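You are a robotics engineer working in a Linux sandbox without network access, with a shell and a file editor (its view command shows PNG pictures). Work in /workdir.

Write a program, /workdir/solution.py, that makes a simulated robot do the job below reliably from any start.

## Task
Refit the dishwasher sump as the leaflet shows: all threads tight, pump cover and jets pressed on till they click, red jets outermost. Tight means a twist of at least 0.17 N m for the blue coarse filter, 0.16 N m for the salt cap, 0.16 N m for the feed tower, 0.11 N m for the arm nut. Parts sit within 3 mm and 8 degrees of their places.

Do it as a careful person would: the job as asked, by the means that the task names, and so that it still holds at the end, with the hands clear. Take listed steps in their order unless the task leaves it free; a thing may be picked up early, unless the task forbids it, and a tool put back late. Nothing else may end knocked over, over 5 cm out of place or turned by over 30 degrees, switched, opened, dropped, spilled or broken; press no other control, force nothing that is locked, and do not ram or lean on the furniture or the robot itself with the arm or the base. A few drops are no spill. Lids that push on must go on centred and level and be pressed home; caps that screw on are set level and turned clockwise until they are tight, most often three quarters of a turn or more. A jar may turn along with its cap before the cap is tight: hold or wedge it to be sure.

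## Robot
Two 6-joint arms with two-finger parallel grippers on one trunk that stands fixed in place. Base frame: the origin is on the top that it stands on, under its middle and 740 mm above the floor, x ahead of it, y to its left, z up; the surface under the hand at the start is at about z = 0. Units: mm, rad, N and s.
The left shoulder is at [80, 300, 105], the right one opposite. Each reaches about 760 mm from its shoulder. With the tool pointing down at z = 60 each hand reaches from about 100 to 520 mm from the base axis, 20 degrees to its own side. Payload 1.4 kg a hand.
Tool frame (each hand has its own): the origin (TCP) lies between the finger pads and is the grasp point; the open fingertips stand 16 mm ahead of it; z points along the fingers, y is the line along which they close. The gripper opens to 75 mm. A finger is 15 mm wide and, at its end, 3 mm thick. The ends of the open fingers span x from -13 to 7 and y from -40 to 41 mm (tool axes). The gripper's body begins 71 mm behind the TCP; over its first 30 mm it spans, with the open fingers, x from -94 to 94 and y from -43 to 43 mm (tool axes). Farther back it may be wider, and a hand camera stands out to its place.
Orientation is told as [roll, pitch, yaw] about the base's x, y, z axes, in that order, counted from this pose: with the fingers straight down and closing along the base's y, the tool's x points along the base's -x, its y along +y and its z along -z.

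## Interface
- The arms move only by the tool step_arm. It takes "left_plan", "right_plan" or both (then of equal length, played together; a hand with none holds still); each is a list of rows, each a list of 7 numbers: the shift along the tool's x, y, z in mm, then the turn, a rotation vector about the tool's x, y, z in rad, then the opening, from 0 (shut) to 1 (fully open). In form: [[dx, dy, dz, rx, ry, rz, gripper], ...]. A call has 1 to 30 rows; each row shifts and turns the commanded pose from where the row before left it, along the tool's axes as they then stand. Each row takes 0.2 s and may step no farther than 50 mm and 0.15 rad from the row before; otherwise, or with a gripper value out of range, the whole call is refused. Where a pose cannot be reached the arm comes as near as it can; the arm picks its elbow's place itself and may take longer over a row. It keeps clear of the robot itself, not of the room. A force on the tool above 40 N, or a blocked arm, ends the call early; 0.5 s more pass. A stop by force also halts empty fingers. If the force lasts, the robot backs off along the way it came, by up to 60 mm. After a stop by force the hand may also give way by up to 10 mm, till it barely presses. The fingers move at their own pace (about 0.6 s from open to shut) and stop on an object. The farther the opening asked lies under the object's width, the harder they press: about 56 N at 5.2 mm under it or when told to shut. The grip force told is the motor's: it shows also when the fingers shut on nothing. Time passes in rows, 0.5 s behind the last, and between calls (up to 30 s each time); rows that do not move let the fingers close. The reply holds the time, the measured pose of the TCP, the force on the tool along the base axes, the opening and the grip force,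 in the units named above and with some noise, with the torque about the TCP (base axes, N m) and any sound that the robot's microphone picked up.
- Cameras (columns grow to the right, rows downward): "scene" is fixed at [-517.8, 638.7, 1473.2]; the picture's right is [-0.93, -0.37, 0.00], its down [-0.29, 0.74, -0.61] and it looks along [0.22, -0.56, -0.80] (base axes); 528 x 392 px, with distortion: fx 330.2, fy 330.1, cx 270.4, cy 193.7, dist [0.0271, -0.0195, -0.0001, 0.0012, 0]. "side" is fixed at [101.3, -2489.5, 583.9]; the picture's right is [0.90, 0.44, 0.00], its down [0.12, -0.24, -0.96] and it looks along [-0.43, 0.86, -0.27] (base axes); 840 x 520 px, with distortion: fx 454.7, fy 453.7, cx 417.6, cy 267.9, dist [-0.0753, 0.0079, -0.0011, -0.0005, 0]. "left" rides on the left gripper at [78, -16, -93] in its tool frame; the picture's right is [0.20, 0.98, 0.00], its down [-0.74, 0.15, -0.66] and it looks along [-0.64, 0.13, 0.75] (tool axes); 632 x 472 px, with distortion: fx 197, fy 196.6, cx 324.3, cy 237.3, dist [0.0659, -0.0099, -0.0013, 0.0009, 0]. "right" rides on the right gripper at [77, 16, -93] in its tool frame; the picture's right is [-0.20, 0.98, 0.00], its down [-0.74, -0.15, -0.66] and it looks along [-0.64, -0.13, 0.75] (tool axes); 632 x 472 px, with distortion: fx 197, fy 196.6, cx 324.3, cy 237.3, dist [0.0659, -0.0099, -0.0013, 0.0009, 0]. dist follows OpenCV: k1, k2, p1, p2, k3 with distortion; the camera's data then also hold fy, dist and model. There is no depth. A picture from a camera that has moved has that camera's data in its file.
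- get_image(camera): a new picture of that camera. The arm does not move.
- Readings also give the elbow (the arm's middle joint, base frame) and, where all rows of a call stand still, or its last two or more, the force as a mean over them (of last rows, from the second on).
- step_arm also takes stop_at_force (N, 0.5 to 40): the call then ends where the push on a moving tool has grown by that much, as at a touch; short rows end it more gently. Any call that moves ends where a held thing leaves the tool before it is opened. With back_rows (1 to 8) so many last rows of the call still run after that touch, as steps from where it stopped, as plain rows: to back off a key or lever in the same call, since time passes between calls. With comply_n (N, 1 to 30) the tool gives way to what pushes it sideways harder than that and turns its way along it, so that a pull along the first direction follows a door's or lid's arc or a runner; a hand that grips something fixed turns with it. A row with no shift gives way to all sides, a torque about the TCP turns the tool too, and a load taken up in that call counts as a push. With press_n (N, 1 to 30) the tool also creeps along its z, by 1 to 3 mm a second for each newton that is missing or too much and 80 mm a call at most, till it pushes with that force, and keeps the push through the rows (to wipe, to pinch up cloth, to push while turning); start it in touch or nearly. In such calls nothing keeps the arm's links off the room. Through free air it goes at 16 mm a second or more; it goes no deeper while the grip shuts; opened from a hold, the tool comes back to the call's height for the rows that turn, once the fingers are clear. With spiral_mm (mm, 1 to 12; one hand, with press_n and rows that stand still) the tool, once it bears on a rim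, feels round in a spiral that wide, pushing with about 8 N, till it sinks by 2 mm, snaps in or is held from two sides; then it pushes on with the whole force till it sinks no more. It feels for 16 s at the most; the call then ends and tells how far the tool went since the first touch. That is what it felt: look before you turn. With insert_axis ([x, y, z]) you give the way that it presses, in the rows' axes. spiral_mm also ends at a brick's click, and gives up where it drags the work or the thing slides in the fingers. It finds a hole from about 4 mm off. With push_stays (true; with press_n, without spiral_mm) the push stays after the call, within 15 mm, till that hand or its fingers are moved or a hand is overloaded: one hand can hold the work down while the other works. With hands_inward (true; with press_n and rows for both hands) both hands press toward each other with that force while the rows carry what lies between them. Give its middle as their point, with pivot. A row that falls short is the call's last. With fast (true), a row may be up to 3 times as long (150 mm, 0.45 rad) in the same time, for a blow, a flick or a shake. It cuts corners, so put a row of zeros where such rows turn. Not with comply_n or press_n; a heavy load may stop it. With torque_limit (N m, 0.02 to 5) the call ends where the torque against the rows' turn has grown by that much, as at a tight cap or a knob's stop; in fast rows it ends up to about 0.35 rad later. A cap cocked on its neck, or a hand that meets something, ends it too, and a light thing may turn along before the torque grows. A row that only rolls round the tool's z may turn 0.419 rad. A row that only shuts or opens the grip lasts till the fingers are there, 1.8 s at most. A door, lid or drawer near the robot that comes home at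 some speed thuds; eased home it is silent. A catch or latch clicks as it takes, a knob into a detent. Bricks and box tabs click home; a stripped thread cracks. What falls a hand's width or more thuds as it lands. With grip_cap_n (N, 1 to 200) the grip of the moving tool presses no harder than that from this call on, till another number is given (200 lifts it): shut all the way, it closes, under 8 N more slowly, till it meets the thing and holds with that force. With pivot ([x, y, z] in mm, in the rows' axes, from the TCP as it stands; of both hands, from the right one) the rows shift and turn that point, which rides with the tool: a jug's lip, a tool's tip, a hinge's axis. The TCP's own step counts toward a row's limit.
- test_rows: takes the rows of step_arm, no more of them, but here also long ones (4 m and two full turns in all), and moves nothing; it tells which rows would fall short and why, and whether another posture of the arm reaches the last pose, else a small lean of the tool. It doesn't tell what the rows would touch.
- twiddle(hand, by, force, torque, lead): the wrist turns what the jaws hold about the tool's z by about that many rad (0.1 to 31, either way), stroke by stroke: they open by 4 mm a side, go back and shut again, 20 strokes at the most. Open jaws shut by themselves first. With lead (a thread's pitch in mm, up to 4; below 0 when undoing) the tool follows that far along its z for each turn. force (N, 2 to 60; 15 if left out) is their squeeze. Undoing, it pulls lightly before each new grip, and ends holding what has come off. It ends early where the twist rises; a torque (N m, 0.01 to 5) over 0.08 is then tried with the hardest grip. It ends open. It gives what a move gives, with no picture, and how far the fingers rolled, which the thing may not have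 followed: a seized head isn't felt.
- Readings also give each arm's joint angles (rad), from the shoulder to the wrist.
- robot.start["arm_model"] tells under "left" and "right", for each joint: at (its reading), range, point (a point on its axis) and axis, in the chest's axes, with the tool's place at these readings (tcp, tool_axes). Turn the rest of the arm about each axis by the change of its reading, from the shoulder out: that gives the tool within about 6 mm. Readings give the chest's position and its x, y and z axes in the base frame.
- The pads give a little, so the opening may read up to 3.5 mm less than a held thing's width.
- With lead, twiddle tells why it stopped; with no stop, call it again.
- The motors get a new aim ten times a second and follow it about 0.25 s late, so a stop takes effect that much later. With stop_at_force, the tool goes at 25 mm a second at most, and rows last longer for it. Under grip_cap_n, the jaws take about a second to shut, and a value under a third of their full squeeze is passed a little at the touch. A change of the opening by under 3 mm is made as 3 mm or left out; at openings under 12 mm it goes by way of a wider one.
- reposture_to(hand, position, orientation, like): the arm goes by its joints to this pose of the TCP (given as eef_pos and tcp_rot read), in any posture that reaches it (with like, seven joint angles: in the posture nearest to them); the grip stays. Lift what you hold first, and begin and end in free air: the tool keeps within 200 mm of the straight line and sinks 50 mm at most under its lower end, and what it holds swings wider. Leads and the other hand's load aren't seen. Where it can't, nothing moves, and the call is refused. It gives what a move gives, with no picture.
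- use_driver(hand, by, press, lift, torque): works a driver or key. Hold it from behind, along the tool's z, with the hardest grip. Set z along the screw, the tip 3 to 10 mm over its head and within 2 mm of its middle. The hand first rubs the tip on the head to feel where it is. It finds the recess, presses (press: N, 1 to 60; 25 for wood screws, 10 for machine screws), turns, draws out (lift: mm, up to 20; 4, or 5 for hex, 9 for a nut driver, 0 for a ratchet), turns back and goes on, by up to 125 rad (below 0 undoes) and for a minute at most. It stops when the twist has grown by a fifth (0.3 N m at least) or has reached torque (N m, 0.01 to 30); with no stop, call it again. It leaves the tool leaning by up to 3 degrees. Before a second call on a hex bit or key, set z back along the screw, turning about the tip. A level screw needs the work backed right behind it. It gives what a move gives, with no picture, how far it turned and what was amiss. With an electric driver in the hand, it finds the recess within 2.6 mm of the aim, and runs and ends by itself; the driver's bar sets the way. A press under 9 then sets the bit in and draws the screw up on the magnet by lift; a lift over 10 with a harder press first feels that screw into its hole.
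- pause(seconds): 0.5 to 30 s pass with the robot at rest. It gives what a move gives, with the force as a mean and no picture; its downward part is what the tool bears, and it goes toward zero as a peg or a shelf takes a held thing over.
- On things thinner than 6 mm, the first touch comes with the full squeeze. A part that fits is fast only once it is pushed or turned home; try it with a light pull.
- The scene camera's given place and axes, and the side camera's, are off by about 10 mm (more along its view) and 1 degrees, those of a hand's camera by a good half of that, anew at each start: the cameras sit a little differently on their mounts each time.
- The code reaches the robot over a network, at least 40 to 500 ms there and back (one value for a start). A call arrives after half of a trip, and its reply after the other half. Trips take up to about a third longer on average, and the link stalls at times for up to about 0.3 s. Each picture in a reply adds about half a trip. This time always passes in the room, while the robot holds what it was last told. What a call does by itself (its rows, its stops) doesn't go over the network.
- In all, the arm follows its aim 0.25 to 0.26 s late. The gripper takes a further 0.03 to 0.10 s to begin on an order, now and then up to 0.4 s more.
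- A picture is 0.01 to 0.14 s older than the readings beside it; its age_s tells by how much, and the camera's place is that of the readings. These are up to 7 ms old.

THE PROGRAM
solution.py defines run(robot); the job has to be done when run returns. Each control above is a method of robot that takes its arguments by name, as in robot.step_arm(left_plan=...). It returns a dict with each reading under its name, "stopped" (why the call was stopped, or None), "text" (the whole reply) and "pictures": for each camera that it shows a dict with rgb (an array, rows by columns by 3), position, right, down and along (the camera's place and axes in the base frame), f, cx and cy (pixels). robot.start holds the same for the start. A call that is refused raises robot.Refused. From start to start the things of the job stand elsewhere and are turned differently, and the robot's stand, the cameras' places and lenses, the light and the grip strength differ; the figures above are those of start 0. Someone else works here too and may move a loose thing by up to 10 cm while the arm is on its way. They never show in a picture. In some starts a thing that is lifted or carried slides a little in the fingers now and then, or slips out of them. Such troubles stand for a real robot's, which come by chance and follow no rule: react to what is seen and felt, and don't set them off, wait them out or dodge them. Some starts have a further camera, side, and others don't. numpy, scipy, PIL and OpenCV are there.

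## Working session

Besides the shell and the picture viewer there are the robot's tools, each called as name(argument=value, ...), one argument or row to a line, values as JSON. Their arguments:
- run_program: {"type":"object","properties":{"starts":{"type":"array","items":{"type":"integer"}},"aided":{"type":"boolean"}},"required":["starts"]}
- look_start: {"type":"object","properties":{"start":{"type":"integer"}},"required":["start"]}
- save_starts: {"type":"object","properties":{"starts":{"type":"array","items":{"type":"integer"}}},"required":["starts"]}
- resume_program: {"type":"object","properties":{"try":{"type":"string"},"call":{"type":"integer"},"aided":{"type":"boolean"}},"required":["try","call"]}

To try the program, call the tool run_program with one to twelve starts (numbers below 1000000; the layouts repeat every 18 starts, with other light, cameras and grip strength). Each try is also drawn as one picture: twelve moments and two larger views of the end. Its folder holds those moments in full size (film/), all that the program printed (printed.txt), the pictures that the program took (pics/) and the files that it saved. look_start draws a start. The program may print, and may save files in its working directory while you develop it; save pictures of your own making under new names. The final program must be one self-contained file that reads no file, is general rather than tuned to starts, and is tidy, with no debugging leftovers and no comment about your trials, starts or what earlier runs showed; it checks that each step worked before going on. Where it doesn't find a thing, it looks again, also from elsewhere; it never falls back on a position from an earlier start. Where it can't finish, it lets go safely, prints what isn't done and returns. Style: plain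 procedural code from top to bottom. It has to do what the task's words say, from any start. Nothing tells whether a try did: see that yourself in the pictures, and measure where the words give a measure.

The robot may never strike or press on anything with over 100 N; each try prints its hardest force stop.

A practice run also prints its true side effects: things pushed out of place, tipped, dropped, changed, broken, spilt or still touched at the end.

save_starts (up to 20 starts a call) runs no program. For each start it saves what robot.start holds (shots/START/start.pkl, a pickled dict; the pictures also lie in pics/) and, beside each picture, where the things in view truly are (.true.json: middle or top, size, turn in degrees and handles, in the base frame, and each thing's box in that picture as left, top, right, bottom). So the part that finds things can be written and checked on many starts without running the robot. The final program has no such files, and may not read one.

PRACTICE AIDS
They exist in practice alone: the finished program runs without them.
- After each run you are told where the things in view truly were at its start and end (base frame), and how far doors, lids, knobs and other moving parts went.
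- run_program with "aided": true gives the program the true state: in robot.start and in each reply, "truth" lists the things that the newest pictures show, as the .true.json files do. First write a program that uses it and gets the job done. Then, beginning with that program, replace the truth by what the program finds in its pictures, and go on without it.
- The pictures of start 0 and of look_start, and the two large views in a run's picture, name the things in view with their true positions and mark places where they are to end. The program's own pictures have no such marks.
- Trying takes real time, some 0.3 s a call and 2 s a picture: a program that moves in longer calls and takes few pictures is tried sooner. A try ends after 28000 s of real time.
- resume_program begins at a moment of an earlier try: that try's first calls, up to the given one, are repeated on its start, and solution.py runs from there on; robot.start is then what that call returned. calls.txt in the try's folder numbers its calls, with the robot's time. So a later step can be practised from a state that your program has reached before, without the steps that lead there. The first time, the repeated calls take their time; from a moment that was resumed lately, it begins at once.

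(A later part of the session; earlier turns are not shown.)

View /workdir/tmp/a.png

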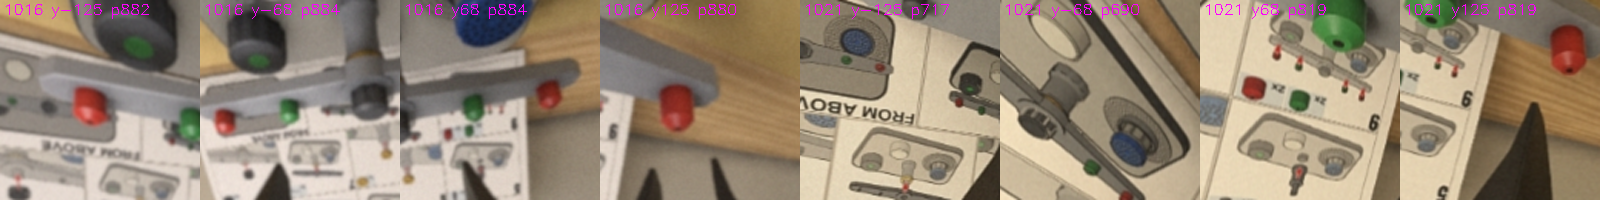

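```bash
cd /workdir; grep -n "PART.*jet\| seat 0" runs/027_start1021/log.txt | tail -12 | cut -c1-150; grep -n "PART.*jet\| seat 0" runs/024_start1003/log.txt | tail -12 | cut -c1-150
```

```text
435:      #88 p100 seat 0.27: mine-true [37.3 8.9 33.1] true [334.0, -48.0, 82.0] tilt 15 yaw -83.0 [30.0, 134.0]
465:      #97 p105 seat 0.67: mine-true [-0.7 -0.6 -1.2] true [372.0, -40.0, 119.0] tilt 0 yaw -90.0 [106.0, 131.0]
527:      #112 p118 seat 0.57: mine-true [0.7 -0.4 -1.4] true [372.0, -40.0, 147.0] tilt 0 yaw -8.0 [137.0, 157.0]
584:      #118 p123 seat 0.62: mine-true [-0.1 0.5 0.1] true [372.0, -40.0, 135.0] tilt 0 yaw 108.0 [125.0, 145.0]
587:PART green jet call 637 t 1157.10 wall 3219.43 cpu 114.95 MB 298
626:      #129 p131 seat 0.75: mine-true [-0.4 0.4 -0.0] true [372.0, -108.0, 131.0] tilt 0 yaw 141.0 [122.0, 140.0]
629:PART green jet call 663 t 1188.20 wall 3288.24 cpu 119.51 MB 298
667:      #140 p139 seat 0.72: mine-true [-0.8 0.4 0.1] true [372.0, 27.0, 131.0] tilt 0 yaw -128.0 [122.0, 140.0]
670:PART red jet call 691 t 1222.00 wall 3374.58 cpu 124.20 MB 298
710:      #151 p147 seat 0.71: mine-true [-0.2 -0.2 0.0] true [372.0, -165.0, 131.0] tilt 0 yaw 14.0 [122.0, 140.0]
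713:PART red jet call 718 t 1255.30 wall 3450.83 cpu 127.66 MB 298
763:      #165 p157 seat 0.66: mine-true [-1.2 1.2 -0.2] true [363.0, 84.0, 131.0] tilt 0 yaw -117.0 [122.0, 140.0]
376:      #75 p85 seat 0.59: mine-true [-0.5 1.4 0.3] true [372.0, -40.0, 102.0] tilt 0 yaw -101.0 [97.0, 106.0]
411:      #84 p92 seat 0.60: mine-true [0.7 0.4 -1.1] true [372.0, -40.0, 119.0] tilt 0 yaw -90.0 [106.0, 131.0]
472:      #99 p105 seat 0.56: mine-true [0.3 1.0 -0.9] true [372.0, -40.0, 147.0] tilt 0 yaw -14.0 [137.0, 157.0]
530:      #105 p110 seat 0.63: mine-true [1.0 1.9 -0.3] true [372.0, -40.0, 135.0] tilt 0 yaw 105.0 [125.0, 145.0]
533:PART green jet call 585 t 1180.70 wall 3081.79 cpu 102.52 MB 306
572:      #116 p118 seat 0.57: mine-true [-0.3 1.8 -0.0] true [371.0, -108.0, 131.0] tilt 0 yaw 117.0 [122.0, 140.0]
575:PART green jet call 611 t 1218.80 wall 3176.02 cpu 106.97 MB 306
614:      #127 p126 seat 0.62: mine-true [0.4 2.9 -0.1] true [372.0, 27.0, 131.0] tilt 0 yaw -127.0 [122.0, 140.0]
617:PART red jet call 642 t 1260.50 wall 3277.59 cpu 111.28 MB 306
657:      #138 p134 seat 0.61: mine-true [-1.5 2.0 1.1] true [368.0, -165.0, 131.0] tilt 0 yaw 4.0 [122.0, 140.0]
660:PART red jet call 673 t 1301.90 wall 3380.12 cpu 114.57 MB 306
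699:      #149 p142 seat 0.63: mine-true [1.8 2.5 -0.8] true [375.0, 84.0, 131.0] tilt 0 yaw -75.0 [122.0, 140.0]
```

run_program(
  starts=[2000,2001,2002,2003,2004,2005,2006,2007,2008,2009,2011,2013],
  aided=true,
)

```text
start 2000: the program ran to its end; ended at 1382 s after 757 calls; force stops 0; side effects: none; picture: runs/028_start2000/film.png
truly, at the start (base frame, mm): pump impeller middle [172.0, 42.0, 14.0], turned -60.0 degrees; flat sieve middle [457.0, 384.0, 19.0], turned -167.0 degrees; fine filter middle [409.0, 556.0, 32.0], turned 12.0 degrees; salt strainer middle [301.0, -32.0, 24.0], turned -158.0 degrees; yellow bearing ring middle [253.0, 395.0, 26.0], turned -90.0 degrees; spray arm middle [246.0, 160.0, 24.0], turned -90.0 degrees; pump cover middle [194.0, -142.0, 23.0], turned -112.0 degrees; blue coarse filter middle [323.0, 541.0, 37.0], turned -46.0 degrees; salt cap middle [442.0, -273.0, 22.0], turned -70.0 degrees; feed tower middle [356.0, 422.0, 28.0], turned -21.0 degrees; arm nut middle [181.0, 375.0, 10.0], turned -178.0 degrees; green jet middle [461.0, -196.0, 20.0], turned 93.0 degrees; red jet middle [497.0, -106.0, 20.0], turned 113.0 degrees; red tea towel middle [366.0, -431.0, 25.0], its own corners [[510.0, -447.0, 1.0], [363.0, -367.0, 3.0], [269.0, -510.0, 1.0], [381.0, -502.0, 1.0]], 21% lying open; outlet tee middle [346.0, -286.0, -231.0], turned -90.0 degrees; beige work board middle [358.0, 160.0, 11.0], turned -90.0 degrees
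truly, at the end (base frame, mm): pump impeller middle [348.0, 108.0, 49.0], turned -22.0 degrees; flat sieve middle [382.0, 242.0, 43.0], turned 168.0 degrees; fine filter middle [382.0, 242.0, 56.0], turned -22.0 degrees; salt strainer middle [435.0, 60.0, 48.0], turned -134.0 degrees; yellow bearing ring middle [422.0, 160.0, 102.0], turned -154.0 degrees; spray arm middle [242.0, 163.0, 24.0], turned -93.0 degrees; pump cover middle [348.0, 108.0, 52.0], turned -78.0 degrees; blue coarse filter middle [382.0, 242.0, 63.0], turned -25.0 degrees; salt cap middle [436.0, 60.0, 51.0], turned 79.0 degrees; feed tower middle [422.0, 160.0, 87.0], turned -119.0 degrees; arm nut middle [181.0, 375.0, 10.0], turned -178.0 degrees; red jet middle [389.0, -16.0, 20.0], turned 134.0 degrees; green jet middle [306.0, -180.0, 20.0], turned -93.0 degrees; green jet middle [461.0, -196.0, 20.0], turned 93.0 degrees; red tea towel middle [366.0, -431.0, 25.0], its own corners [[510.0, -447.0, 1.0], [363.0, -367.0, 3.0], [269.0, -510.0, 1.0], [381.0, -502.0, 1.0]], 21% lying open; beige work board middle [358.0, 160.0, 11.0], turned -90.0 degrees
salt strainer: it slipped out of the fingers
fine filter: it slipped out of the fingers
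feed tower: it slipped out of the fingers
feed tower: the hand did not get down to it
spray arm: it slipped out of the fingers
spray arm: no hand can take it where it lies
spray arm: no hand can take it where it lies
spray arm: no hand can take it where it lies
spray arm: no hand can take it where it lies
spray arm: no hand can take it where it lies
spray arm: no hand can take it where it lies
spray arm: no hand can take it where it lies
spray arm: no hand can take it where it lies
spray arm: no hand can take it where it lies
spray arm: no hand can take it where it lies
spray arm: no hand can take it where it lies
spray arm: no hand can take it where it lies
spray arm: no hand can take it where it lies
LOST the spray arm could not be fitted
Stopped: the spray arm could not be fitted
Not done: spray arm, arm nut, green jet, green jet, red jet, red jet

start 2001: the program ran to its end; ended at 1824 s after 917 calls; force stops 0; side effects: none; picture: runs/028_start2001/film.png
truly, at the start (base frame, mm): pump impeller middle [242.0, -329.0, 25.0], turned 81.0 degrees; flat sieve middle [457.0, 352.0, 19.0], turned 98.0 degrees; fine filter middle [355.0, 427.0, 32.0], turned -156.0 degrees; salt strainer middle [362.0, -157.0, 24.0], turned -11.0 degrees; spray arm middle [186.0, 78.0, 13.0], turned -92.0 degrees; pump cover middle [188.0, -228.0, 22.0], turned 21.0 degrees; blue coarse filter middle [488.0, 473.0, 37.0], turned -164.0 degrees; salt cap middle [479.0, -262.0, 27.0], turned -28.0 degrees; feed tower middle [347.0, 349.0, 28.0], turned -45.0 degrees; arm nut middle [280.0, 345.0, 21.0], turned 127.0 degrees; red jet middle [415.0, -136.0, 20.0], turned -15.0 degrees; green jet middle [419.0, -218.0, 20.0], turned -80.0 degrees; green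 jet middle [306.0, -320.0, 20.0], turned -106.0 degrees; red jet middle [412.0, -368.0, 9.0], turned -54.0 degrees; dishwasher sump middle [400.0, 60.0, 32.0], turned -90.0 degrees; red tea towel middle [366.0, -531.0, 25.0], its own corners [[510.0, -547.0, 1.0], [363.0, -467.0, 3.0], [269.0, -610.0, 1.0], [381.0, -602.0, 1.0]], 21% lying open
truly, at the end (base frame, mm): pump impeller middle [349.0, 8.0, 49.0], turned 170.0 degrees; flat sieve middle [383.0, 141.0, 43.0], turned 67.0 degrees; fine filter middle [383.0, 142.0, 56.0], turned 156.0 degrees; salt strainer middle [436.0, -40.0, 48.0], turned 3.0 degrees; yellow bearing ring middle [422.0, 60.0, 102.0], turned -157.0 degrees; spray arm middle [422.0, 59.0, 119.0], turned -87.0 degrees; pump cover middle [348.0, 8.0, 52.0], turned 1.0 degrees; blue coarse filter middle [382.0, 142.0, 63.0], turned -160.0 degrees; salt cap middle [436.0, -40.0, 51.0], turned 55.0 degrees; feed tower middle [422.0, 60.0, 87.0], turned 160.0 degrees; arm nut middle [422.0, 60.0, 135.0], turned 123.0 degrees; red jet middle [428.0, -65.0, 131.0], turned -38.0 degrees; green jet middle [419.0, 127.0, 131.0], turned -48.0 degrees; green jet middle [426.0, -8.0, 131.0], turned -49.0 degrees; red jet middle [416.0, 184.0, 131.0], turned 90.0 degrees; red tea towel middle [366.0, -531.0, 25.0], its own corners [[510.0, -547.0, 1.0], [363.0, -467.0, 3.0], [269.0, -610.0, 1.0], [381.0, -602.0, 1.0]], 21% lying open
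flat sieve: it slipped out of the fingers
impeller: it slipped out of the fingers
pump cover: it slipped out of the fingers
spray arm: it slipped out of the fingers
The sump is refitted. Twists in N m: salt cap 0.83, coarse filter 0.59, feed tower 0.78, arm nut 0.60

start 2002: the program ran to its end; ended at 1812 s after 1152 calls; force stops 0; side effects: none; picture: runs/028_start2002/film.png
truly, at the start (base frame, mm): pump impeller middle [238.0, -107.0, 25.0], turned 98.0 degrees; flat sieve middle [433.0, 295.0, 19.0], turned -90.0 degrees; fine filter middle [354.0, 471.0, 32.0], turned -101.0 degrees; salt strainer middle [375.0, -127.0, 24.0], turned -132.0 degrees; yellow bearing ring middle [253.0, 295.0, 26.0], turned -90.0 degrees; spray arm middle [245.0, 97.0, 24.0], turned 88.0 degrees; pump cover middle [227.0, -273.0, 28.0], turned -4.0 degrees; blue coarse filter middle [292.0, 372.0, 37.0], turned -26.0 degrees; salt cap middle [322.0, -280.0, 27.0], turned 163.0 degrees; feed tower middle [464.0, 452.0, 27.0], turned -14.0 degrees; arm nut middle [152.0, 355.0, 10.0], turned 159.0 degrees; red jet middle [530.0, -158.0, 9.0], turned 73.0 degrees; green jet middle [432.0, -329.0, 20.0], turned -133.0 degrees; green jet middle [495.0, -369.0, 8.0], turned 180.0 degrees; red jet middle [482.0, -253.0, 20.0], turned 151.0 degrees; dishwasher sump middle [400.0, 60.0, 32.0], turned -90.0 degrees
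truly, at the end (base frame, mm): pump impeller middle [430.0, 384.0, 22.0], turned 110.0 degrees; flat sieve middle [382.0, 142.0, 43.0], turned -120.0 degrees; fine filter middle [383.0, 142.0, 56.0], turned -159.0 degrees; salt strainer middle [436.0, -40.0, 48.0], turned -119.0 degrees; yellow bearing ring middle [422.0, 60.0, 102.0], turned -139.0 degrees; spray arm middle [422.0, 60.0, 119.0], turned 91.0 degrees; pump cover middle [348.0, 8.0, 52.0], turned 69.0 degrees; blue coarse filter middle [382.0, 142.0, 63.0], turned -11.0 degrees; salt cap middle [436.0, -40.0, 51.0], turned -101.0 degrees; feed tower middle [422.0, 60.0, 87.0], turned -86.0 degrees; arm nut middle [422.0, 60.0, 135.0], turned -161.0 degrees; red jet middle [420.0, 185.0, 131.0], turned 170.0 degrees; green jet middle [424.0, -8.0, 131.0], turned -95.0 degrees; green jet middle [421.0, 128.0, 131.0], turned -121.0 degrees; red jet middle [425.0, -65.0, 131.0], turned 175.0 degrees; red tea towel middle [366.0, -531.0, 25.0], its own corners [[510.0, -547.0, 1.0], [363.0, -467.0, 3.0], [269.0, -610.0, 1.0], [381.0, -602.0, 1.0]], 21% lying open
flat sieve: it slipped out of the fingers
impeller: it slipped out of the fingers
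LOST the impeller could not be fitted
arm nut: it slipped out of the fingers
green jet: the hand did not get down to it
green jet: it slipped out of the fingers
red jet: it slipped out of the fingers
The sump is refitted. Twists in N m: salt cap 0.90, coarse filter 0.95, feed tower 0.69, arm nut 0.61

start 2003: the program ran to its end; ended at 1812 s after 1111 calls; force stops 0; side effects: none; picture: runs/028_start2003/film.png
truly, at the start (base frame, mm): flat sieve middle [341.0, 406.0, 19.0], turned -81.0 degrees; fine filter middle [515.0, 441.0, 28.0], turned 2.0 degrees; salt strainer middle [343.0, -55.0, 24.0], turned -90.0 degrees; yellow bearing ring middle [253.0, 395.0, 26.0], turned -90.0 degrees; spray arm middle [219.0, 177.0, 24.0], turned -90.0 degrees; pump cover middle [272.0, -220.0, 28.0], turned 151.0 degrees; blue coarse filter middle [377.0, 517.0, 37.0], turned -167.0 degrees; salt cap middle [426.0, -273.0, 22.0], turned -164.0 degrees; feed tower middle [532.0, 716.0, 17.0], turned 68.0 degrees; arm nut middle [162.0, 392.0, 10.0], turned 143.0 degrees; red jet middle [458.0, -14.0, 20.0], turned -77.0 degrees; green jet middle [523.0, -206.0, 9.0], turned -63.0 degrees; red jet middle [392.0, -139.0, 20.0], turned -171.0 degrees; red tea towel middle [366.0, -431.0, 25.0], its own corners [[510.0, -447.0, 1.0], [363.0, -367.0, 3.0], [269.0, -510.0, 1.0], [381.0, -502.0, 1.0]], 21% lying open; outlet tee middle [346.0, -286.0, -231.0], turned -90.0 degrees; beige work board middle [358.0, 160.0, 11.0], turned -90.0 degrees
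truly, at the end (base frame, mm): flat sieve middle [383.0, 241.0, 43.0], turned -128.0 degrees; fine filter middle [383.0, 240.0, 56.0], turned -1.0 degrees; salt strainer middle [436.0, 59.0, 48.0], turned -77.0 degrees; yellow bearing ring middle [422.0, 159.0, 102.0], turned -148.0 degrees; spray arm middle [422.0, 159.0, 119.0], turned -90.0 degrees; pump cover middle [348.0, 107.0, 52.0], turned -175.0 degrees; blue coarse filter middle [383.0, 241.0, 63.0], turned -135.0 degrees; salt cap middle [436.0, 59.0, 51.0], turned -12.0 degrees; feed tower middle [422.0, 159.0, 87.0], turned 134.0 degrees; arm nut middle [422.0, 159.0, 135.0], turned 105.0 degrees; green jet middle [422.0, 227.0, 131.0], turned -144.0 degrees; red jet middle [422.0, 284.0, 131.0], turned 175.0 degrees; red tea towel middle [366.0, -431.0, 25.0], its own corners [[510.0, -447.0, 1.0], [363.0, -367.0, 3.0], [269.0, -510.0, 1.0], [381.0, -502.0, 1.0]], 21% lying open; beige work board middle [358.0, 160.0, 11.0], turned -90.0 degrees; dishwasher sump middle [400.0, 159.0, 32.0], turned -90.0 degrees
flat sieve: it slipped out of the fingers
flat sieve: the hand did not get down to it
flat sieve: the hand did not get down to it
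flat sieve: no hand can take it where it lies
feed tower: the hand did not get down to it
feed tower: the hand did not get down to it
spray arm: it slipped out of the fingers
red jet: it slipped out of the fingers
red jet: the hand did not get through
red jet: it slipped out of the fingers
The sump is refitted. Twists in N m: salt cap 0.44, coarse filter 0.74, feed tower 0.72, arm nut 0.36

start 2004: the program ran to its end; ended at 1476 s after 861 calls; force stops 0; side effects: none; picture: runs/028_start2004/film.png
truly, at the start (base frame, mm): pump impeller middle [156.0, -79.0, 14.0], turned 33.0 degrees; flat sieve middle [433.0, 295.0, 19.0], turned -90.0 degrees; fine filter middle [330.0, 525.0, 23.0], turned -174.0 degrees; salt strainer middle [343.0, -155.0, 24.0], turned -90.0 degrees; spray arm middle [246.0, 60.0, 24.0], turned -90.0 degrees; pump cover middle [273.0, -188.0, 28.0], turned 51.0 degrees; blue coarse filter middle [420.0, 446.0, 37.0], turned -127.0 degrees; salt cap middle [296.0, -312.0, 27.0], turned -161.0 degrees; feed tower middle [327.0, 281.0, 28.0], turned -105.0 degrees; arm nut middle [223.0, 247.0, 21.0], turned -99.0 degrees; red jet middle [493.0, -130.0, 20.0], turned -68.0 degrees; green jet middle [409.0, -182.0, 20.0], turned -113.0 degrees; green jet middle [388.0, -411.0, 8.0], turned -9.0 degrees; red jet middle [441.0, -342.0, 20.0], turned -115.0 degrees; dishwasher sump middle [400.0, 60.0, 32.0], turned -90.0 degrees; red tea towel middle [366.0, -531.0, 25.0], its own corners [[510.0, -547.0, 1.0], [363.0, -467.0, 3.0], [269.0, -610.0, 1.0], [381.0, -602.0, 1.0]], 21% lying open
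truly, at the end (base frame, mm): pump impeller middle [347.0, 8.0, 49.0], turned 64.0 degrees; flat sieve middle [382.0, 141.0, 43.0], turned -131.0 degrees; fine filter middle [382.0, 142.0, 56.0], turned 85.0 degrees; salt strainer middle [435.0, -40.0, 48.0], turned -80.0 degrees; yellow bearing ring middle [422.0, 59.0, 102.0], turned -137.0 degrees; spray arm middle [421.0, 60.0, 119.0], turned -90.0 degrees; pump cover middle [347.0, 8.0, 52.0], turned 68.0 degrees; blue coarse filter middle [382.0, 142.0, 63.0], turned -131.0 degrees; salt cap middle [435.0, -40.0, 51.0], turned -75.0 degrees; feed tower middle [421.0, 60.0, 87.0], turned 33.0 degrees; arm nut middle [421.0, 60.0, 135.0], turned -155.0 degrees; red jet middle [422.0, -65.0, 131.0], turned -74.0 degrees; green jet middle [422.0, -8.0, 131.0], turned -84.0 degrees; green jet middle [421.0, 128.0, 131.0], turned 55.0 degrees; red jet middle [420.0, 185.0, 131.0], turned -100.0 degrees; red tea towel middle [366.0, -531.0, 25.0], its own corners [[510.0, -547.0, 1.0], [363.0, -467.0, 3.0], [269.0, -610.0, 1.0], [381.0, -602.0, 1.0]], 21% lying open
flat sieve: it slipped out of the fingers
salt strainer: it slipped out of the fingers
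spray arm: it slipped out of the fingers
green jet: it slipped out of the fingers
The sump is refitted. Twists in N m: salt cap 0.83, coarse filter 0.50, feed tower 0.78, arm nut 0.39

start 2005: the program ran to its end; ended at 2025 s after 975 calls; force stops 0; side effects: none; picture: runs/028_start2005/film.png
truly, at the start (base frame, mm): pump impeller middle [162.0, 85.0, 14.0], turned -43.0 degrees; flat sieve middle [433.0, 295.0, 19.0], turned -90.0 degrees; fine filter middle [403.0, 390.0, 32.0], turned -173.0 degrees; salt strainer middle [399.0, -123.0, 24.0], turned -135.0 degrees; yellow bearing ring middle [253.0, 295.0, 26.0], turned -90.0 degrees; spray arm middle [246.0, 60.0, 24.0], turned -90.0 degrees; pump cover middle [172.0, -84.0, 17.0], turned 2.0 degrees; blue coarse filter middle [294.0, 459.0, 37.0], turned -37.0 degrees; salt cap middle [479.0, -350.0, 27.0], turned -159.0 degrees; feed tower middle [502.0, 470.0, 27.0], turned 47.0 degrees; arm nut middle [148.0, 312.0, 10.0], turned 9.0 degrees; red jet middle [456.0, -105.0, 20.0], turned 26.0 degrees; green jet middle [401.0, -170.0, 20.0], turned -90.0 degrees; green jet middle [298.0, -175.0, 20.0], turned 155.0 degrees; red jet middle [410.0, -378.0, 9.0], turned -36.0 degrees; dishwasher sump middle [400.0, 60.0, 32.0], turned -90.0 degrees
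truly, at the end (base frame, mm): pump impeller middle [345.0, -190.0, 22.0], turned 20.0 degrees; flat sieve middle [382.0, 141.0, 43.0], turned -129.0 degrees; fine filter middle [382.0, 141.0, 56.0], turned 146.0 degrees; salt strainer middle [436.0, -40.0, 48.0], turned -121.0 degrees; yellow bearing ring middle [422.0, 59.0, 102.0], turned -149.0 degrees; spray arm middle [283.0, 72.0, 24.0], turned -90.0 degrees; pump cover middle [348.0, 7.0, 52.0], turned 137.0 degrees; blue coarse filter middle [382.0, 141.0, 63.0], turned -38.0 degrees; salt cap middle [436.0, -41.0, 51.0], turned -50.0 degrees; feed tower middle [422.0, 59.0, 87.0], turned -66.0 degrees; arm nut middle [148.0, 312.0, 10.0], turned 9.0 degrees; red jet middle [374.0, -108.0, 20.0], turned 34.0 degrees; green jet middle [401.0, -170.0, 20.0], turned -90.0 degrees; green jet middle [298.0, -175.0, 20.0], turned 155.0 degrees; red jet middle [410.0, -378.0, 9.0], turned -36.0 degrees; red tea towel middle [366.0, -531.0, 25.0], its own corners [[510.0, -547.0, 1.0], [363.0, -467.0, 3.0], [269.0, -610.0, 1.0], [381.0, -602.0, 1.0]], 21% lying open
flat sieve: it slipped out of the fingers
impeller: it slipped out of the fingers
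impeller: it cannot be put down as it is held
LOST the impeller could not be fitted
pump cover: it slipped out of the fingers
spray arm: it slipped out of the fingers
LOST the spray arm was not found
Stopped: the spray arm was not found
Not done: impeller, spray arm, arm nut, green jet, green jet, red jet, red jet

start 2006: the program ran to its end; ended at 1722 s after 958 calls; force stops 0; side effects: none; picture: runs/028_start2006/film.png
truly, at the start (base frame, mm): pump impeller middle [154.0, 20.0, 14.0], turned 127.0 degrees; flat sieve middle [433.0, 195.0, 19.0], turned -90.0 degrees; fine filter middle [473.0, 318.0, 32.0], turned 30.0 degrees; salt strainer middle [373.0, -219.0, 24.0], turned 87.0 degrees; yellow bearing ring middle [253.0, 195.0, 26.0], turned -90.0 degrees; spray arm middle [166.0, -316.0, 13.0], turned -99.0 degrees; pump cover middle [248.0, -25.0, 28.0], turned 87.0 degrees; blue coarse filter middle [343.0, 351.0, 37.0], turned 170.0 degrees; salt cap middle [326.0, -355.0, 27.0], turned 180.0 degrees; feed tower middle [333.0, 215.0, 63.0], turned -90.0 degrees; arm nut middle [194.0, 211.0, 10.0], turned -159.0 degrees; red jet middle [428.0, -210.0, 20.0], turned 145.0 degrees; green jet middle [485.0, -388.0, 20.0], turned 116.0 degrees; green jet middle [292.0, -242.0, 20.0], turned -139.0 degrees; red jet middle [483.0, -324.0, 20.0], turned 36.0 degrees; dishwasher sump middle [400.0, -40.0, 32.0], turned -90.0 degrees
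truly, at the end (base frame, mm): flat sieve middle [383.0, 42.0, 43.0], turned -78.0 degrees; fine filter middle [382.0, 41.0, 56.0], turned 4.0 degrees; salt strainer middle [435.0, -140.0, 48.0], turned 97.0 degrees; spray arm middle [422.0, -40.0, 119.0], turned -92.0 degrees; pump cover middle [348.0, -92.0, 52.0], turned 70.0 degrees; blue coarse filter middle [382.0, 42.0, 63.0], turned 163.0 degrees; salt cap middle [436.0, -140.0, 51.0], turned -85.0 degrees; feed tower middle [422.0, -40.0, 87.0], turned -75.0 degrees; arm nut middle [422.0, -40.0, 135.0], turned -168.0 degrees; green jet middle [424.0, 28.0, 131.0], turned 167.0 degrees; green jet middle [420.0, -108.0, 131.0], turned -121.0 degrees; red jet middle [426.0, 85.0, 131.0], turned 167.0 degrees; red tea towel middle [366.0, -631.0, 25.0], its own corners [[510.0, -647.0, 1.0], [363.0, -567.0, 3.0], [269.0, -710.0, 1.0], [381.0, -702.0, 1.0]], 21% lying open
fine filter: it slipped out of the fingers
spray arm: it slipped out of the fingers
spray arm: it slipped out of the fingers
arm nut: it slipped out of the fingers
red jet: it slipped out of the fingers
The sump is refitted. Twists in N m: salt cap 0.80, coarse filter 0.40, feed tower 0.71, arm nut 0.26

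start 2007: the program ran to its end; ended at 1454 s after 838 calls; force stops 0; side effects: none; picture: runs/028_start2007/film.png
truly, at the start (base frame, mm): pump impeller middle [171.0, 58.0, 14.0], turned 110.0 degrees; flat sieve middle [432.0, 308.0, 19.0], turned 95.0 degrees; fine filter middle [436.0, 492.0, 27.0], turned -69.0 degrees; salt strainer middle [348.0, -116.0, 24.0], turned -10.0 degrees; yellow bearing ring middle [253.0, 295.0, 26.0], turned -90.0 degrees; spray arm middle [246.0, 60.0, 24.0], turned -90.0 degrees; pump cover middle [251.0, -193.0, 28.0], turned 141.0 degrees; blue coarse filter middle [326.0, 473.0, 37.0], turned -173.0 degrees; salt cap middle [507.0, -357.0, 22.0], turned -42.0 degrees; feed tower middle [333.0, 315.0, 63.0], turned -90.0 degrees; arm nut middle [198.0, 400.0, 15.0], turned -47.0 degrees; red jet middle [492.0, -158.0, 20.0], turned -155.0 degrees; green jet middle [348.0, -209.0, 20.0], turned -46.0 degrees; green jet middle [411.0, -251.0, 20.0], turned -47.0 degrees; red jet middle [404.0, -298.0, 20.0], turned -149.0 degrees; dishwasher sump middle [400.0, 60.0, 32.0], turned -90.0 degrees
truly, at the end (base frame, mm): flat sieve middle [382.0, 142.0, 43.0], turned 54.0 degrees; fine filter middle [381.0, 142.0, 56.0], turned 26.0 degrees; salt strainer middle [435.0, -40.0, 48.0], turned -4.0 degrees; spray arm middle [422.0, 59.0, 119.0], turned -88.0 degrees; pump cover middle [348.0, 8.0, 52.0], turned 168.0 degrees; blue coarse filter middle [382.0, 142.0, 63.0], turned -172.0 degrees; salt cap middle [436.0, -40.0, 51.0], turned 63.0 degrees; feed tower middle [422.0, 60.0, 87.0], turned -74.0 degrees; arm nut middle [422.0, 60.0, 135.0], turned -172.0 degrees; red jet middle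 [418.0, 184.0, 131.0], turned -155.0 degrees; green jet middle [424.0, -8.0, 131.0], turned -21.0 degrees; green jet middle [420.0, 127.0, 131.0], turned 4.0 degrees; red jet middle [426.0, -65.0, 131.0], turned -111.0 degrees; red tea towel middle [366.0, -531.0, 25.0], its own corners [[510.0, -547.0, 1.0], [363.0, -467.0, 3.0], [269.0, -610.0, 1.0], [381.0, -602.0, 1.0]], 21% lying open
flat sieve: it does not sit on its seat
flat sieve: no hand can take it where it lies
flat sieve: no hand can take it where it lies
fine filter: it slipped out of the fingers
pump cover: it slipped out of the fingers
red jet: it slipped out of the fingers
The sump is refitted. Twists in N m: salt cap 0.51, coarse filter 0.40, feed tower 0.62, arm nut 0.37

start 2008: the program ran to its end; ended at 1753 s after 1031 calls; force stops 0; side effects: none; picture: runs/028_start2008/film.png
truly, at the start (base frame, mm): pump impeller middle [150.0, -11.0, 14.0], turned -157.0 degrees; flat sieve middle [445.0, 534.0, 19.0], turned 174.0 degrees; fine filter middle [327.0, 572.0, 32.0], turned 163.0 degrees; salt strainer middle [313.0, -36.0, 24.0], turned 102.0 degrees; yellow bearing ring middle [253.0, 395.0, 26.0], turned -90.0 degrees; spray arm middle [230.0, 127.0, 24.0], turned 95.0 degrees; pump cover middle [279.0, -157.0, 28.0], turned 86.0 degrees; blue coarse filter middle [462.0, 396.0, 37.0], turned -50.0 degrees; salt cap middle [437.0, -201.0, 27.0], turned -30.0 degrees; feed tower middle [343.0, 475.0, 28.0], turned -89.0 degrees; arm nut middle [182.0, 459.0, 10.0], turned 107.0 degrees; red jet middle [514.0, -42.0, 9.0], turned 101.0 degrees; green jet middle [477.0, -269.0, 9.0], turned -76.0 degrees; green jet middle [353.0, -252.0, 20.0], turned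 15.0 degrees; red jet middle [377.0, -209.0, 20.0], turned -66.0 degrees; red tea towel middle [366.0, -431.0, 25.0], its own corners [[510.0, -447.0, 1.0], [363.0, -367.0, 3.0], [269.0, -510.0, 1.0], [381.0, -502.0, 1.0]], 21% lying open
truly, at the end (base frame, mm): pump impeller middle [348.0, 108.0, 49.0], turned -116.0 degrees; flat sieve middle [382.0, 242.0, 43.0], turned 139.0 degrees; fine filter middle [382.0, 242.0, 56.0], turned 101.0 degrees; salt strainer middle [435.0, 60.0, 48.0], turned 114.0 degrees; yellow bearing ring middle [422.0, 159.0, 102.0], turned -155.0 degrees; spray arm middle [422.0, 159.0, 119.0], turned 89.0 degrees; pump cover middle [348.0, 108.0, 52.0], turned 123.0 degrees; blue coarse filter middle [382.0, 242.0, 63.0], turned -8.0 degrees; salt cap middle [435.0, 60.0, 51.0], turned 43.0 degrees; feed tower middle [422.0, 160.0, 87.0], turned -151.0 degrees; arm nut middle [422.0, 160.0, 135.0], turned 67.0 degrees; red jet middle [425.0, 284.0, 131.0], turned 167.0 degrees; green jet middle [420.0, 91.0, 131.0], turned 30.0 degrees; green jet middle [419.0, 190.0, 131.0], turned 62.0 degrees; red jet middle [419.0, 34.0, 131.0], turned -33.0 degrees; red tea towel middle [366.0, -431.0, 25.0], its own corners [[510.0, -447.0, 1.0], [363.0, -367.0, 3.0], [269.0, -510.0, 1.0], [381.0, -502.0, 1.0]], 21% lying open
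feed tower: it slipped out of the fingers
spray arm: it slipped out of the fingers
spray arm: it slipped out of the fingers
spray arm: it slipped out of the fingers
spray arm: it slipped out of the fingers
green jet: it does not go onto its seat
green jet: it slipped out of the fingers
LOST the green jet was not found
red jet: it slipped out of the fingers
The sump is refitted. Twists in N m: salt cap 0.63, coarse filter 0.78, feed tower 0.77, arm nut 0.50

start 2009: the program ran to its end; ended at 1855 s after 850 calls; force stops 0; side effects: none; picture: runs/028_start2009/film.png
truly, at the start (base frame, mm): pump impeller middle [249.0, -175.0, 25.0], turned 25.0 degrees; flat sieve middle [433.0, 245.0, 19.0], turned -90.0 degrees; fine filter middle [438.0, 355.0, 32.0], turned -90.0 degrees; salt strainer middle [343.0, -205.0, 24.0], turned -90.0 degrees; spray arm middle [203.0, 67.0, 22.0], turned -110.0 degrees; pump cover middle [229.0, -345.0, 28.0], turned 114.0 degrees; blue coarse filter middle [332.0, 401.0, 37.0], turned 114.0 degrees; salt cap middle [360.0, -336.0, 27.0], turned 11.0 degrees; feed tower middle [418.0, 417.0, 28.0], turned 149.0 degrees; arm nut middle [251.0, 356.0, 21.0], turned -27.0 degrees; red jet middle [392.0, -170.0, 20.0], turned 118.0 degrees; green jet middle [501.0, -372.0, 20.0], turned 4.0 degrees; green jet middle [355.0, -245.0, 20.0], turned -173.0 degrees; red jet middle [297.0, -272.0, 20.0], turned 67.0 degrees; dishwasher sump middle [400.0, 10.0, 32.0], turned -90.0 degrees; red tea towel middle [366.0, -581.0, 25.0], its own corners [[510.0, -597.0, 1.0], [363.0, -517.0, 3.0], [269.0, -660.0, 1.0], [381.0, -652.0, 1.0]], 21% lying open
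truly, at the end (base frame, mm): flat sieve middle [382.0, 92.0, 43.0], turned -114.0 degrees; fine filter middle [382.0, 92.0, 56.0], turned -164.0 degrees; salt strainer middle [435.0, -90.0, 48.0], turned -87.0 degrees; yellow bearing ring middle [421.0, 10.0, 102.0], turned -142.0 degrees; spray arm middle [333.0, 37.0, 49.0], turned -39.0 degrees; pump cover middle [348.0, -42.0, 52.0], turned -170.0 degrees; blue coarse filter middle [382.0, 92.0, 63.0], turned 115.0 degrees; salt cap middle [436.0, -90.0, 51.0], turned 98.0 degrees; feed tower middle [422.0, 10.0, 87.0], turned -178.0 degrees; red jet middle [392.0, -170.0, 20.0], turned 118.0 degrees; green jet middle [501.0, -372.0, 20.0], turned 4.0 degrees; red tea towel middle [366.0, -581.0, 25.0], its own corners [[510.0, -597.0, 1.0], [363.0, -517.0, 3.0], [269.0, -660.0, 1.0], [381.0, -652.0, 1.0]], 21% lying open
flat sieve: it slipped out of the fingers
spray arm: it slipped out of the fingers
spray arm: it slipped out of the fingers
spray arm: no hand can take it where it lies
spray arm: no hand can take it where it lies
LOST the spray arm was not found
Stopped: the spray arm was not found
Not done: spray arm, arm nut, green jet, green jet, red jet, red jet

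start 2011: the program ran to its end; ended at 1073 s after 640 calls; force stops 0; side effects: none; picture: runs/028_start2011/film.png
truly, at the start (base frame, mm): pump impeller middle [150.0, -410.0, 19.0], turned -102.0 degrees; flat sieve middle [383.0, 195.0, 19.0], turned -90.0 degrees; fine filter middle [417.0, 393.0, 27.0], turned 26.0 degrees; salt strainer middle [286.0, -232.0, 24.0], turned 6.0 degrees; spray arm middle [196.0, -40.0, 24.0], turned -90.0 degrees; pump cover middle [117.0, -167.0, 17.0], turned -149.0 degrees; blue coarse filter middle [356.0, 295.0, 37.0], turned 12.0 degrees; salt cap middle [295.0, -331.0, 27.0], turned 38.0 degrees; feed tower middle [265.0, 385.0, 27.0], turned 92.0 degrees; red jet middle [398.0, -230.0, 20.0], turned -90.0 degrees; green jet middle [349.0, -261.0, 20.0], turned 103.0 degrees; green jet middle [443.0, -287.0, 20.0], turned -179.0 degrees; red jet middle [425.0, -443.0, 20.0], turned -33.0 degrees; sump leaflet middle [570.0, -100.0, 133.0], turned -90.0 degrees; dishwasher sump middle [350.0, -40.0, 32.0], turned -90.0 degrees; beige work board middle [308.0, -40.0, 11.0], turned -90.0 degrees
truly, at the end (base frame, mm): pump impeller middle [298.0, -92.0, 49.0], turned 8.0 degrees; flat sieve middle [333.0, 41.0, 43.0], turned -113.0 degrees; fine filter middle [332.0, 42.0, 56.0], turned -56.0 degrees; salt strainer middle [386.0, -140.0, 48.0], turned 15.0 degrees; spray arm middle [196.0, -40.0, 24.0], turned -90.0 degrees; pump cover middle [298.0, -92.0, 52.0], turned 132.0 degrees; blue coarse filter middle [332.0, 42.0, 63.0], turned 168.0 degrees; salt cap middle [386.0, -140.0, 51.0], turned 137.0 degrees; feed tower middle [372.0, -40.0, 87.0], turned -153.0 degrees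; red jet middle [425.0, -443.0, 20.0], turned -33.0 degrees; red tea towel middle [316.0, -631.0, 25.0], its own corners [[460.0, -647.0, 1.0], [313.0, -567.0, 3.0], [219.0, -710.0, 1.0], [331.0, -702.0, 1.0]], 21% lying open
impeller: it slipped out of the fingers
pump cover: it slipped out of the fingers
coarse filter: it slipped out of the fingers
coarse filter: the fingers did not close on it as they should
coarse filter: the fingers did not close on it as they should
coarse filter: the fingers did not close on it as they should
bearing ring: it slipped out of the fingers
LOST the bearing ring was not found
Stopped: the bearing ring was not found
Not done: bearing ring, spray arm, arm nut, green jet, green jet, red jet, red jet

start 2013: the program ran to its end; ended at 811 s after 487 calls; force stops 0; side effects: none; picture: runs/028_start2013/film.png
truly, at the start (base frame, mm): pump impeller middle [176.0, 99.0, 14.0], turned -16.0 degrees; flat sieve middle [433.0, 345.0, 19.0], turned -90.0 degrees; fine filter middle [440.0, 488.0, 32.0], turned -130.0 degrees; salt strainer middle [350.0, -93.0, 24.0], turned 100.0 degrees; yellow bearing ring middle [253.0, 345.0, 26.0], turned -90.0 degrees; spray arm middle [246.0, 110.0, 24.0], turned -90.0 degrees; pump cover middle [168.0, -132.0, 17.0], turned -127.0 degrees; blue coarse filter middle [345.0, 581.0, 23.0], turned -12.0 degrees; salt cap middle [409.0, -175.0, 27.0], turned -165.0 degrees; feed tower middle [320.0, 457.0, 28.0], turned -91.0 degrees; arm nut middle [194.0, 382.0, 10.0], turned 144.0 degrees; red jet middle [404.0, -102.0, 20.0], turned -89.0 degrees; green jet middle [400.0, -254.0, 20.0], turned 177.0 degrees; red jet middle [515.0, -117.0, 8.0], turned 92.0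 degrees; red tea towel middle [366.0, -481.0, 25.0], its own corners [[510.0, -497.0, 1.0], [363.0, -417.0, 3.0], [269.0, -560.0, 1.0], [381.0, -552.0, 1.0]], 21% lying open; outlet tee middle [346.0, -336.0, -231.0], turned -90.0 degrees
truly, at the end (base frame, mm): pump impeller middle [348.0, 58.0, 49.0], turned -4.0 degrees; flat sieve middle [382.0, 192.0, 43.0], turned -123.0 degrees; fine filter middle [382.0, 192.0, 56.0], turned -171.0 degrees; salt strainer middle [436.0, 11.0, 48.0], turned 105.0 degrees; spray arm middle [246.0, 110.0, 24.0], turned -90.0 degrees; pump cover middle [348.0, 58.0, 52.0], turned -105.0 degrees; blue coarse filter middle [382.0, 192.0, 63.0], turned -37.0 degrees; salt cap middle [437.0, 10.0, 51.0], turned -77.0 degrees; feed tower middle [438.0, 150.0, 87.0], turned -163.0 degrees; arm nut middle [194.0, 382.0, 10.0], turned 144.0 degrees; red jet middle [404.0, -102.0, 20.0], turned -89.0 degrees; green jet middle [298.0, -214.0, 20.0], turned 150.0 degrees; red jet middle [515.0, -117.0, 8.0], turned 92.0 degrees; red tea towel middle [366.0, -481.0, 25.0], its own corners [[510.0, -497.0, 1.0], [363.0, -417.0, 3.0], [269.0, -560.0, 1.0], [381.0, -552.0, 1.0]], 21% lying open
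feed tower: it slipped out of the fingers
LOST the feed tower was not found
Stopped: the feed tower was not found
Not done: feed tower, bearing ring, spray arm, arm nut, green jet, green jet, red jet, red jet
```

```bash
cd /workdir; ls; ls src dev; wc -l src/*; ls runs | tail -20
```

```text
dev
pics
runs
shots
solution.py
src
start0
tmp
dev:
__pycache__
ba.py
build.py
c1.py
c2.py
c3.py
c4.py
c5.py
c6.py
calib.py
cam.py
cams0.pkl
cams1.pkl
cams2.pkl
cams3.pkl
dbg.py
dry.py
ed.py
eng.py
exp1.py
f1.py
f2.py
f3.py
fing0.pkl
fing1.pkl
fing2.pkl
g1.py
g10.py
g11.py
g2.py
g3.py
g4.py
g5.py
g5.sh
g6.py
g7.py
g8.py
g9.py
harness.py
harness2.py
jets.py
k1.py
k2.py
k3.py
k4.py
kin.py
l1.py
last.py
layouts.pkl
ld.py
lib0.py
lint.py
m1.py
m2.py
m3.py
m4.py
mount0.pkl
n1.py
n2.py
n3.py
n4.py
n5.py
o1.py
o2.py
o3.py
p0.py
p1.py
p2.py
p3.py
p4.py
pr2.py
pr3.py
pr4.py
pr5.py
probe1.py
q1.py
q2.py
q3.py
q4.py
q5.py
r1.py
r2.py
r3.py
r4.py
r5.py
r6.py
r7.py
rp.py
sb.py
shapes.py
sheet.py
sn.py
st.py
stub.py
stub2.py
t1.py
t10.py
t2.py
t3.py
t4.py
t5.py
t6.py
t7.py
t8.py
t9.py
tw.py
v1.py
v2.py

src:
__pycache__
a_geometry.py
b_shapes.py
c_vision.py
d_robot.py
e_room.py
f_motion.py
g_finding.py
h_planning.py
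i_handling.py
j_job.py
      0 src/__pycache__
    144 src/a_geometry.py
    102 src/b_shapes.py
    219 src/c_vision.py
    168 src/d_robot.py
     91 src/e_room.py
    149 src/f_motion.py
    316 src/g_finding.py
    302 src/h_planning.py
    592 src/i_handling.py
     77 src/j_job.py
   2160 total
027_start1015
027_start1016
027_start1017
027_start1018
027_start1019
027_start1021
027_start1022
027_start1029
028_start2000
028_start2001
028_start2002
028_start2003
028_start2004
028_start2005
028_start2006
028_start2007
028_start2008
028_start2009
028_start2011
028_start2013wc: src/__pycache__: Is a directory
```

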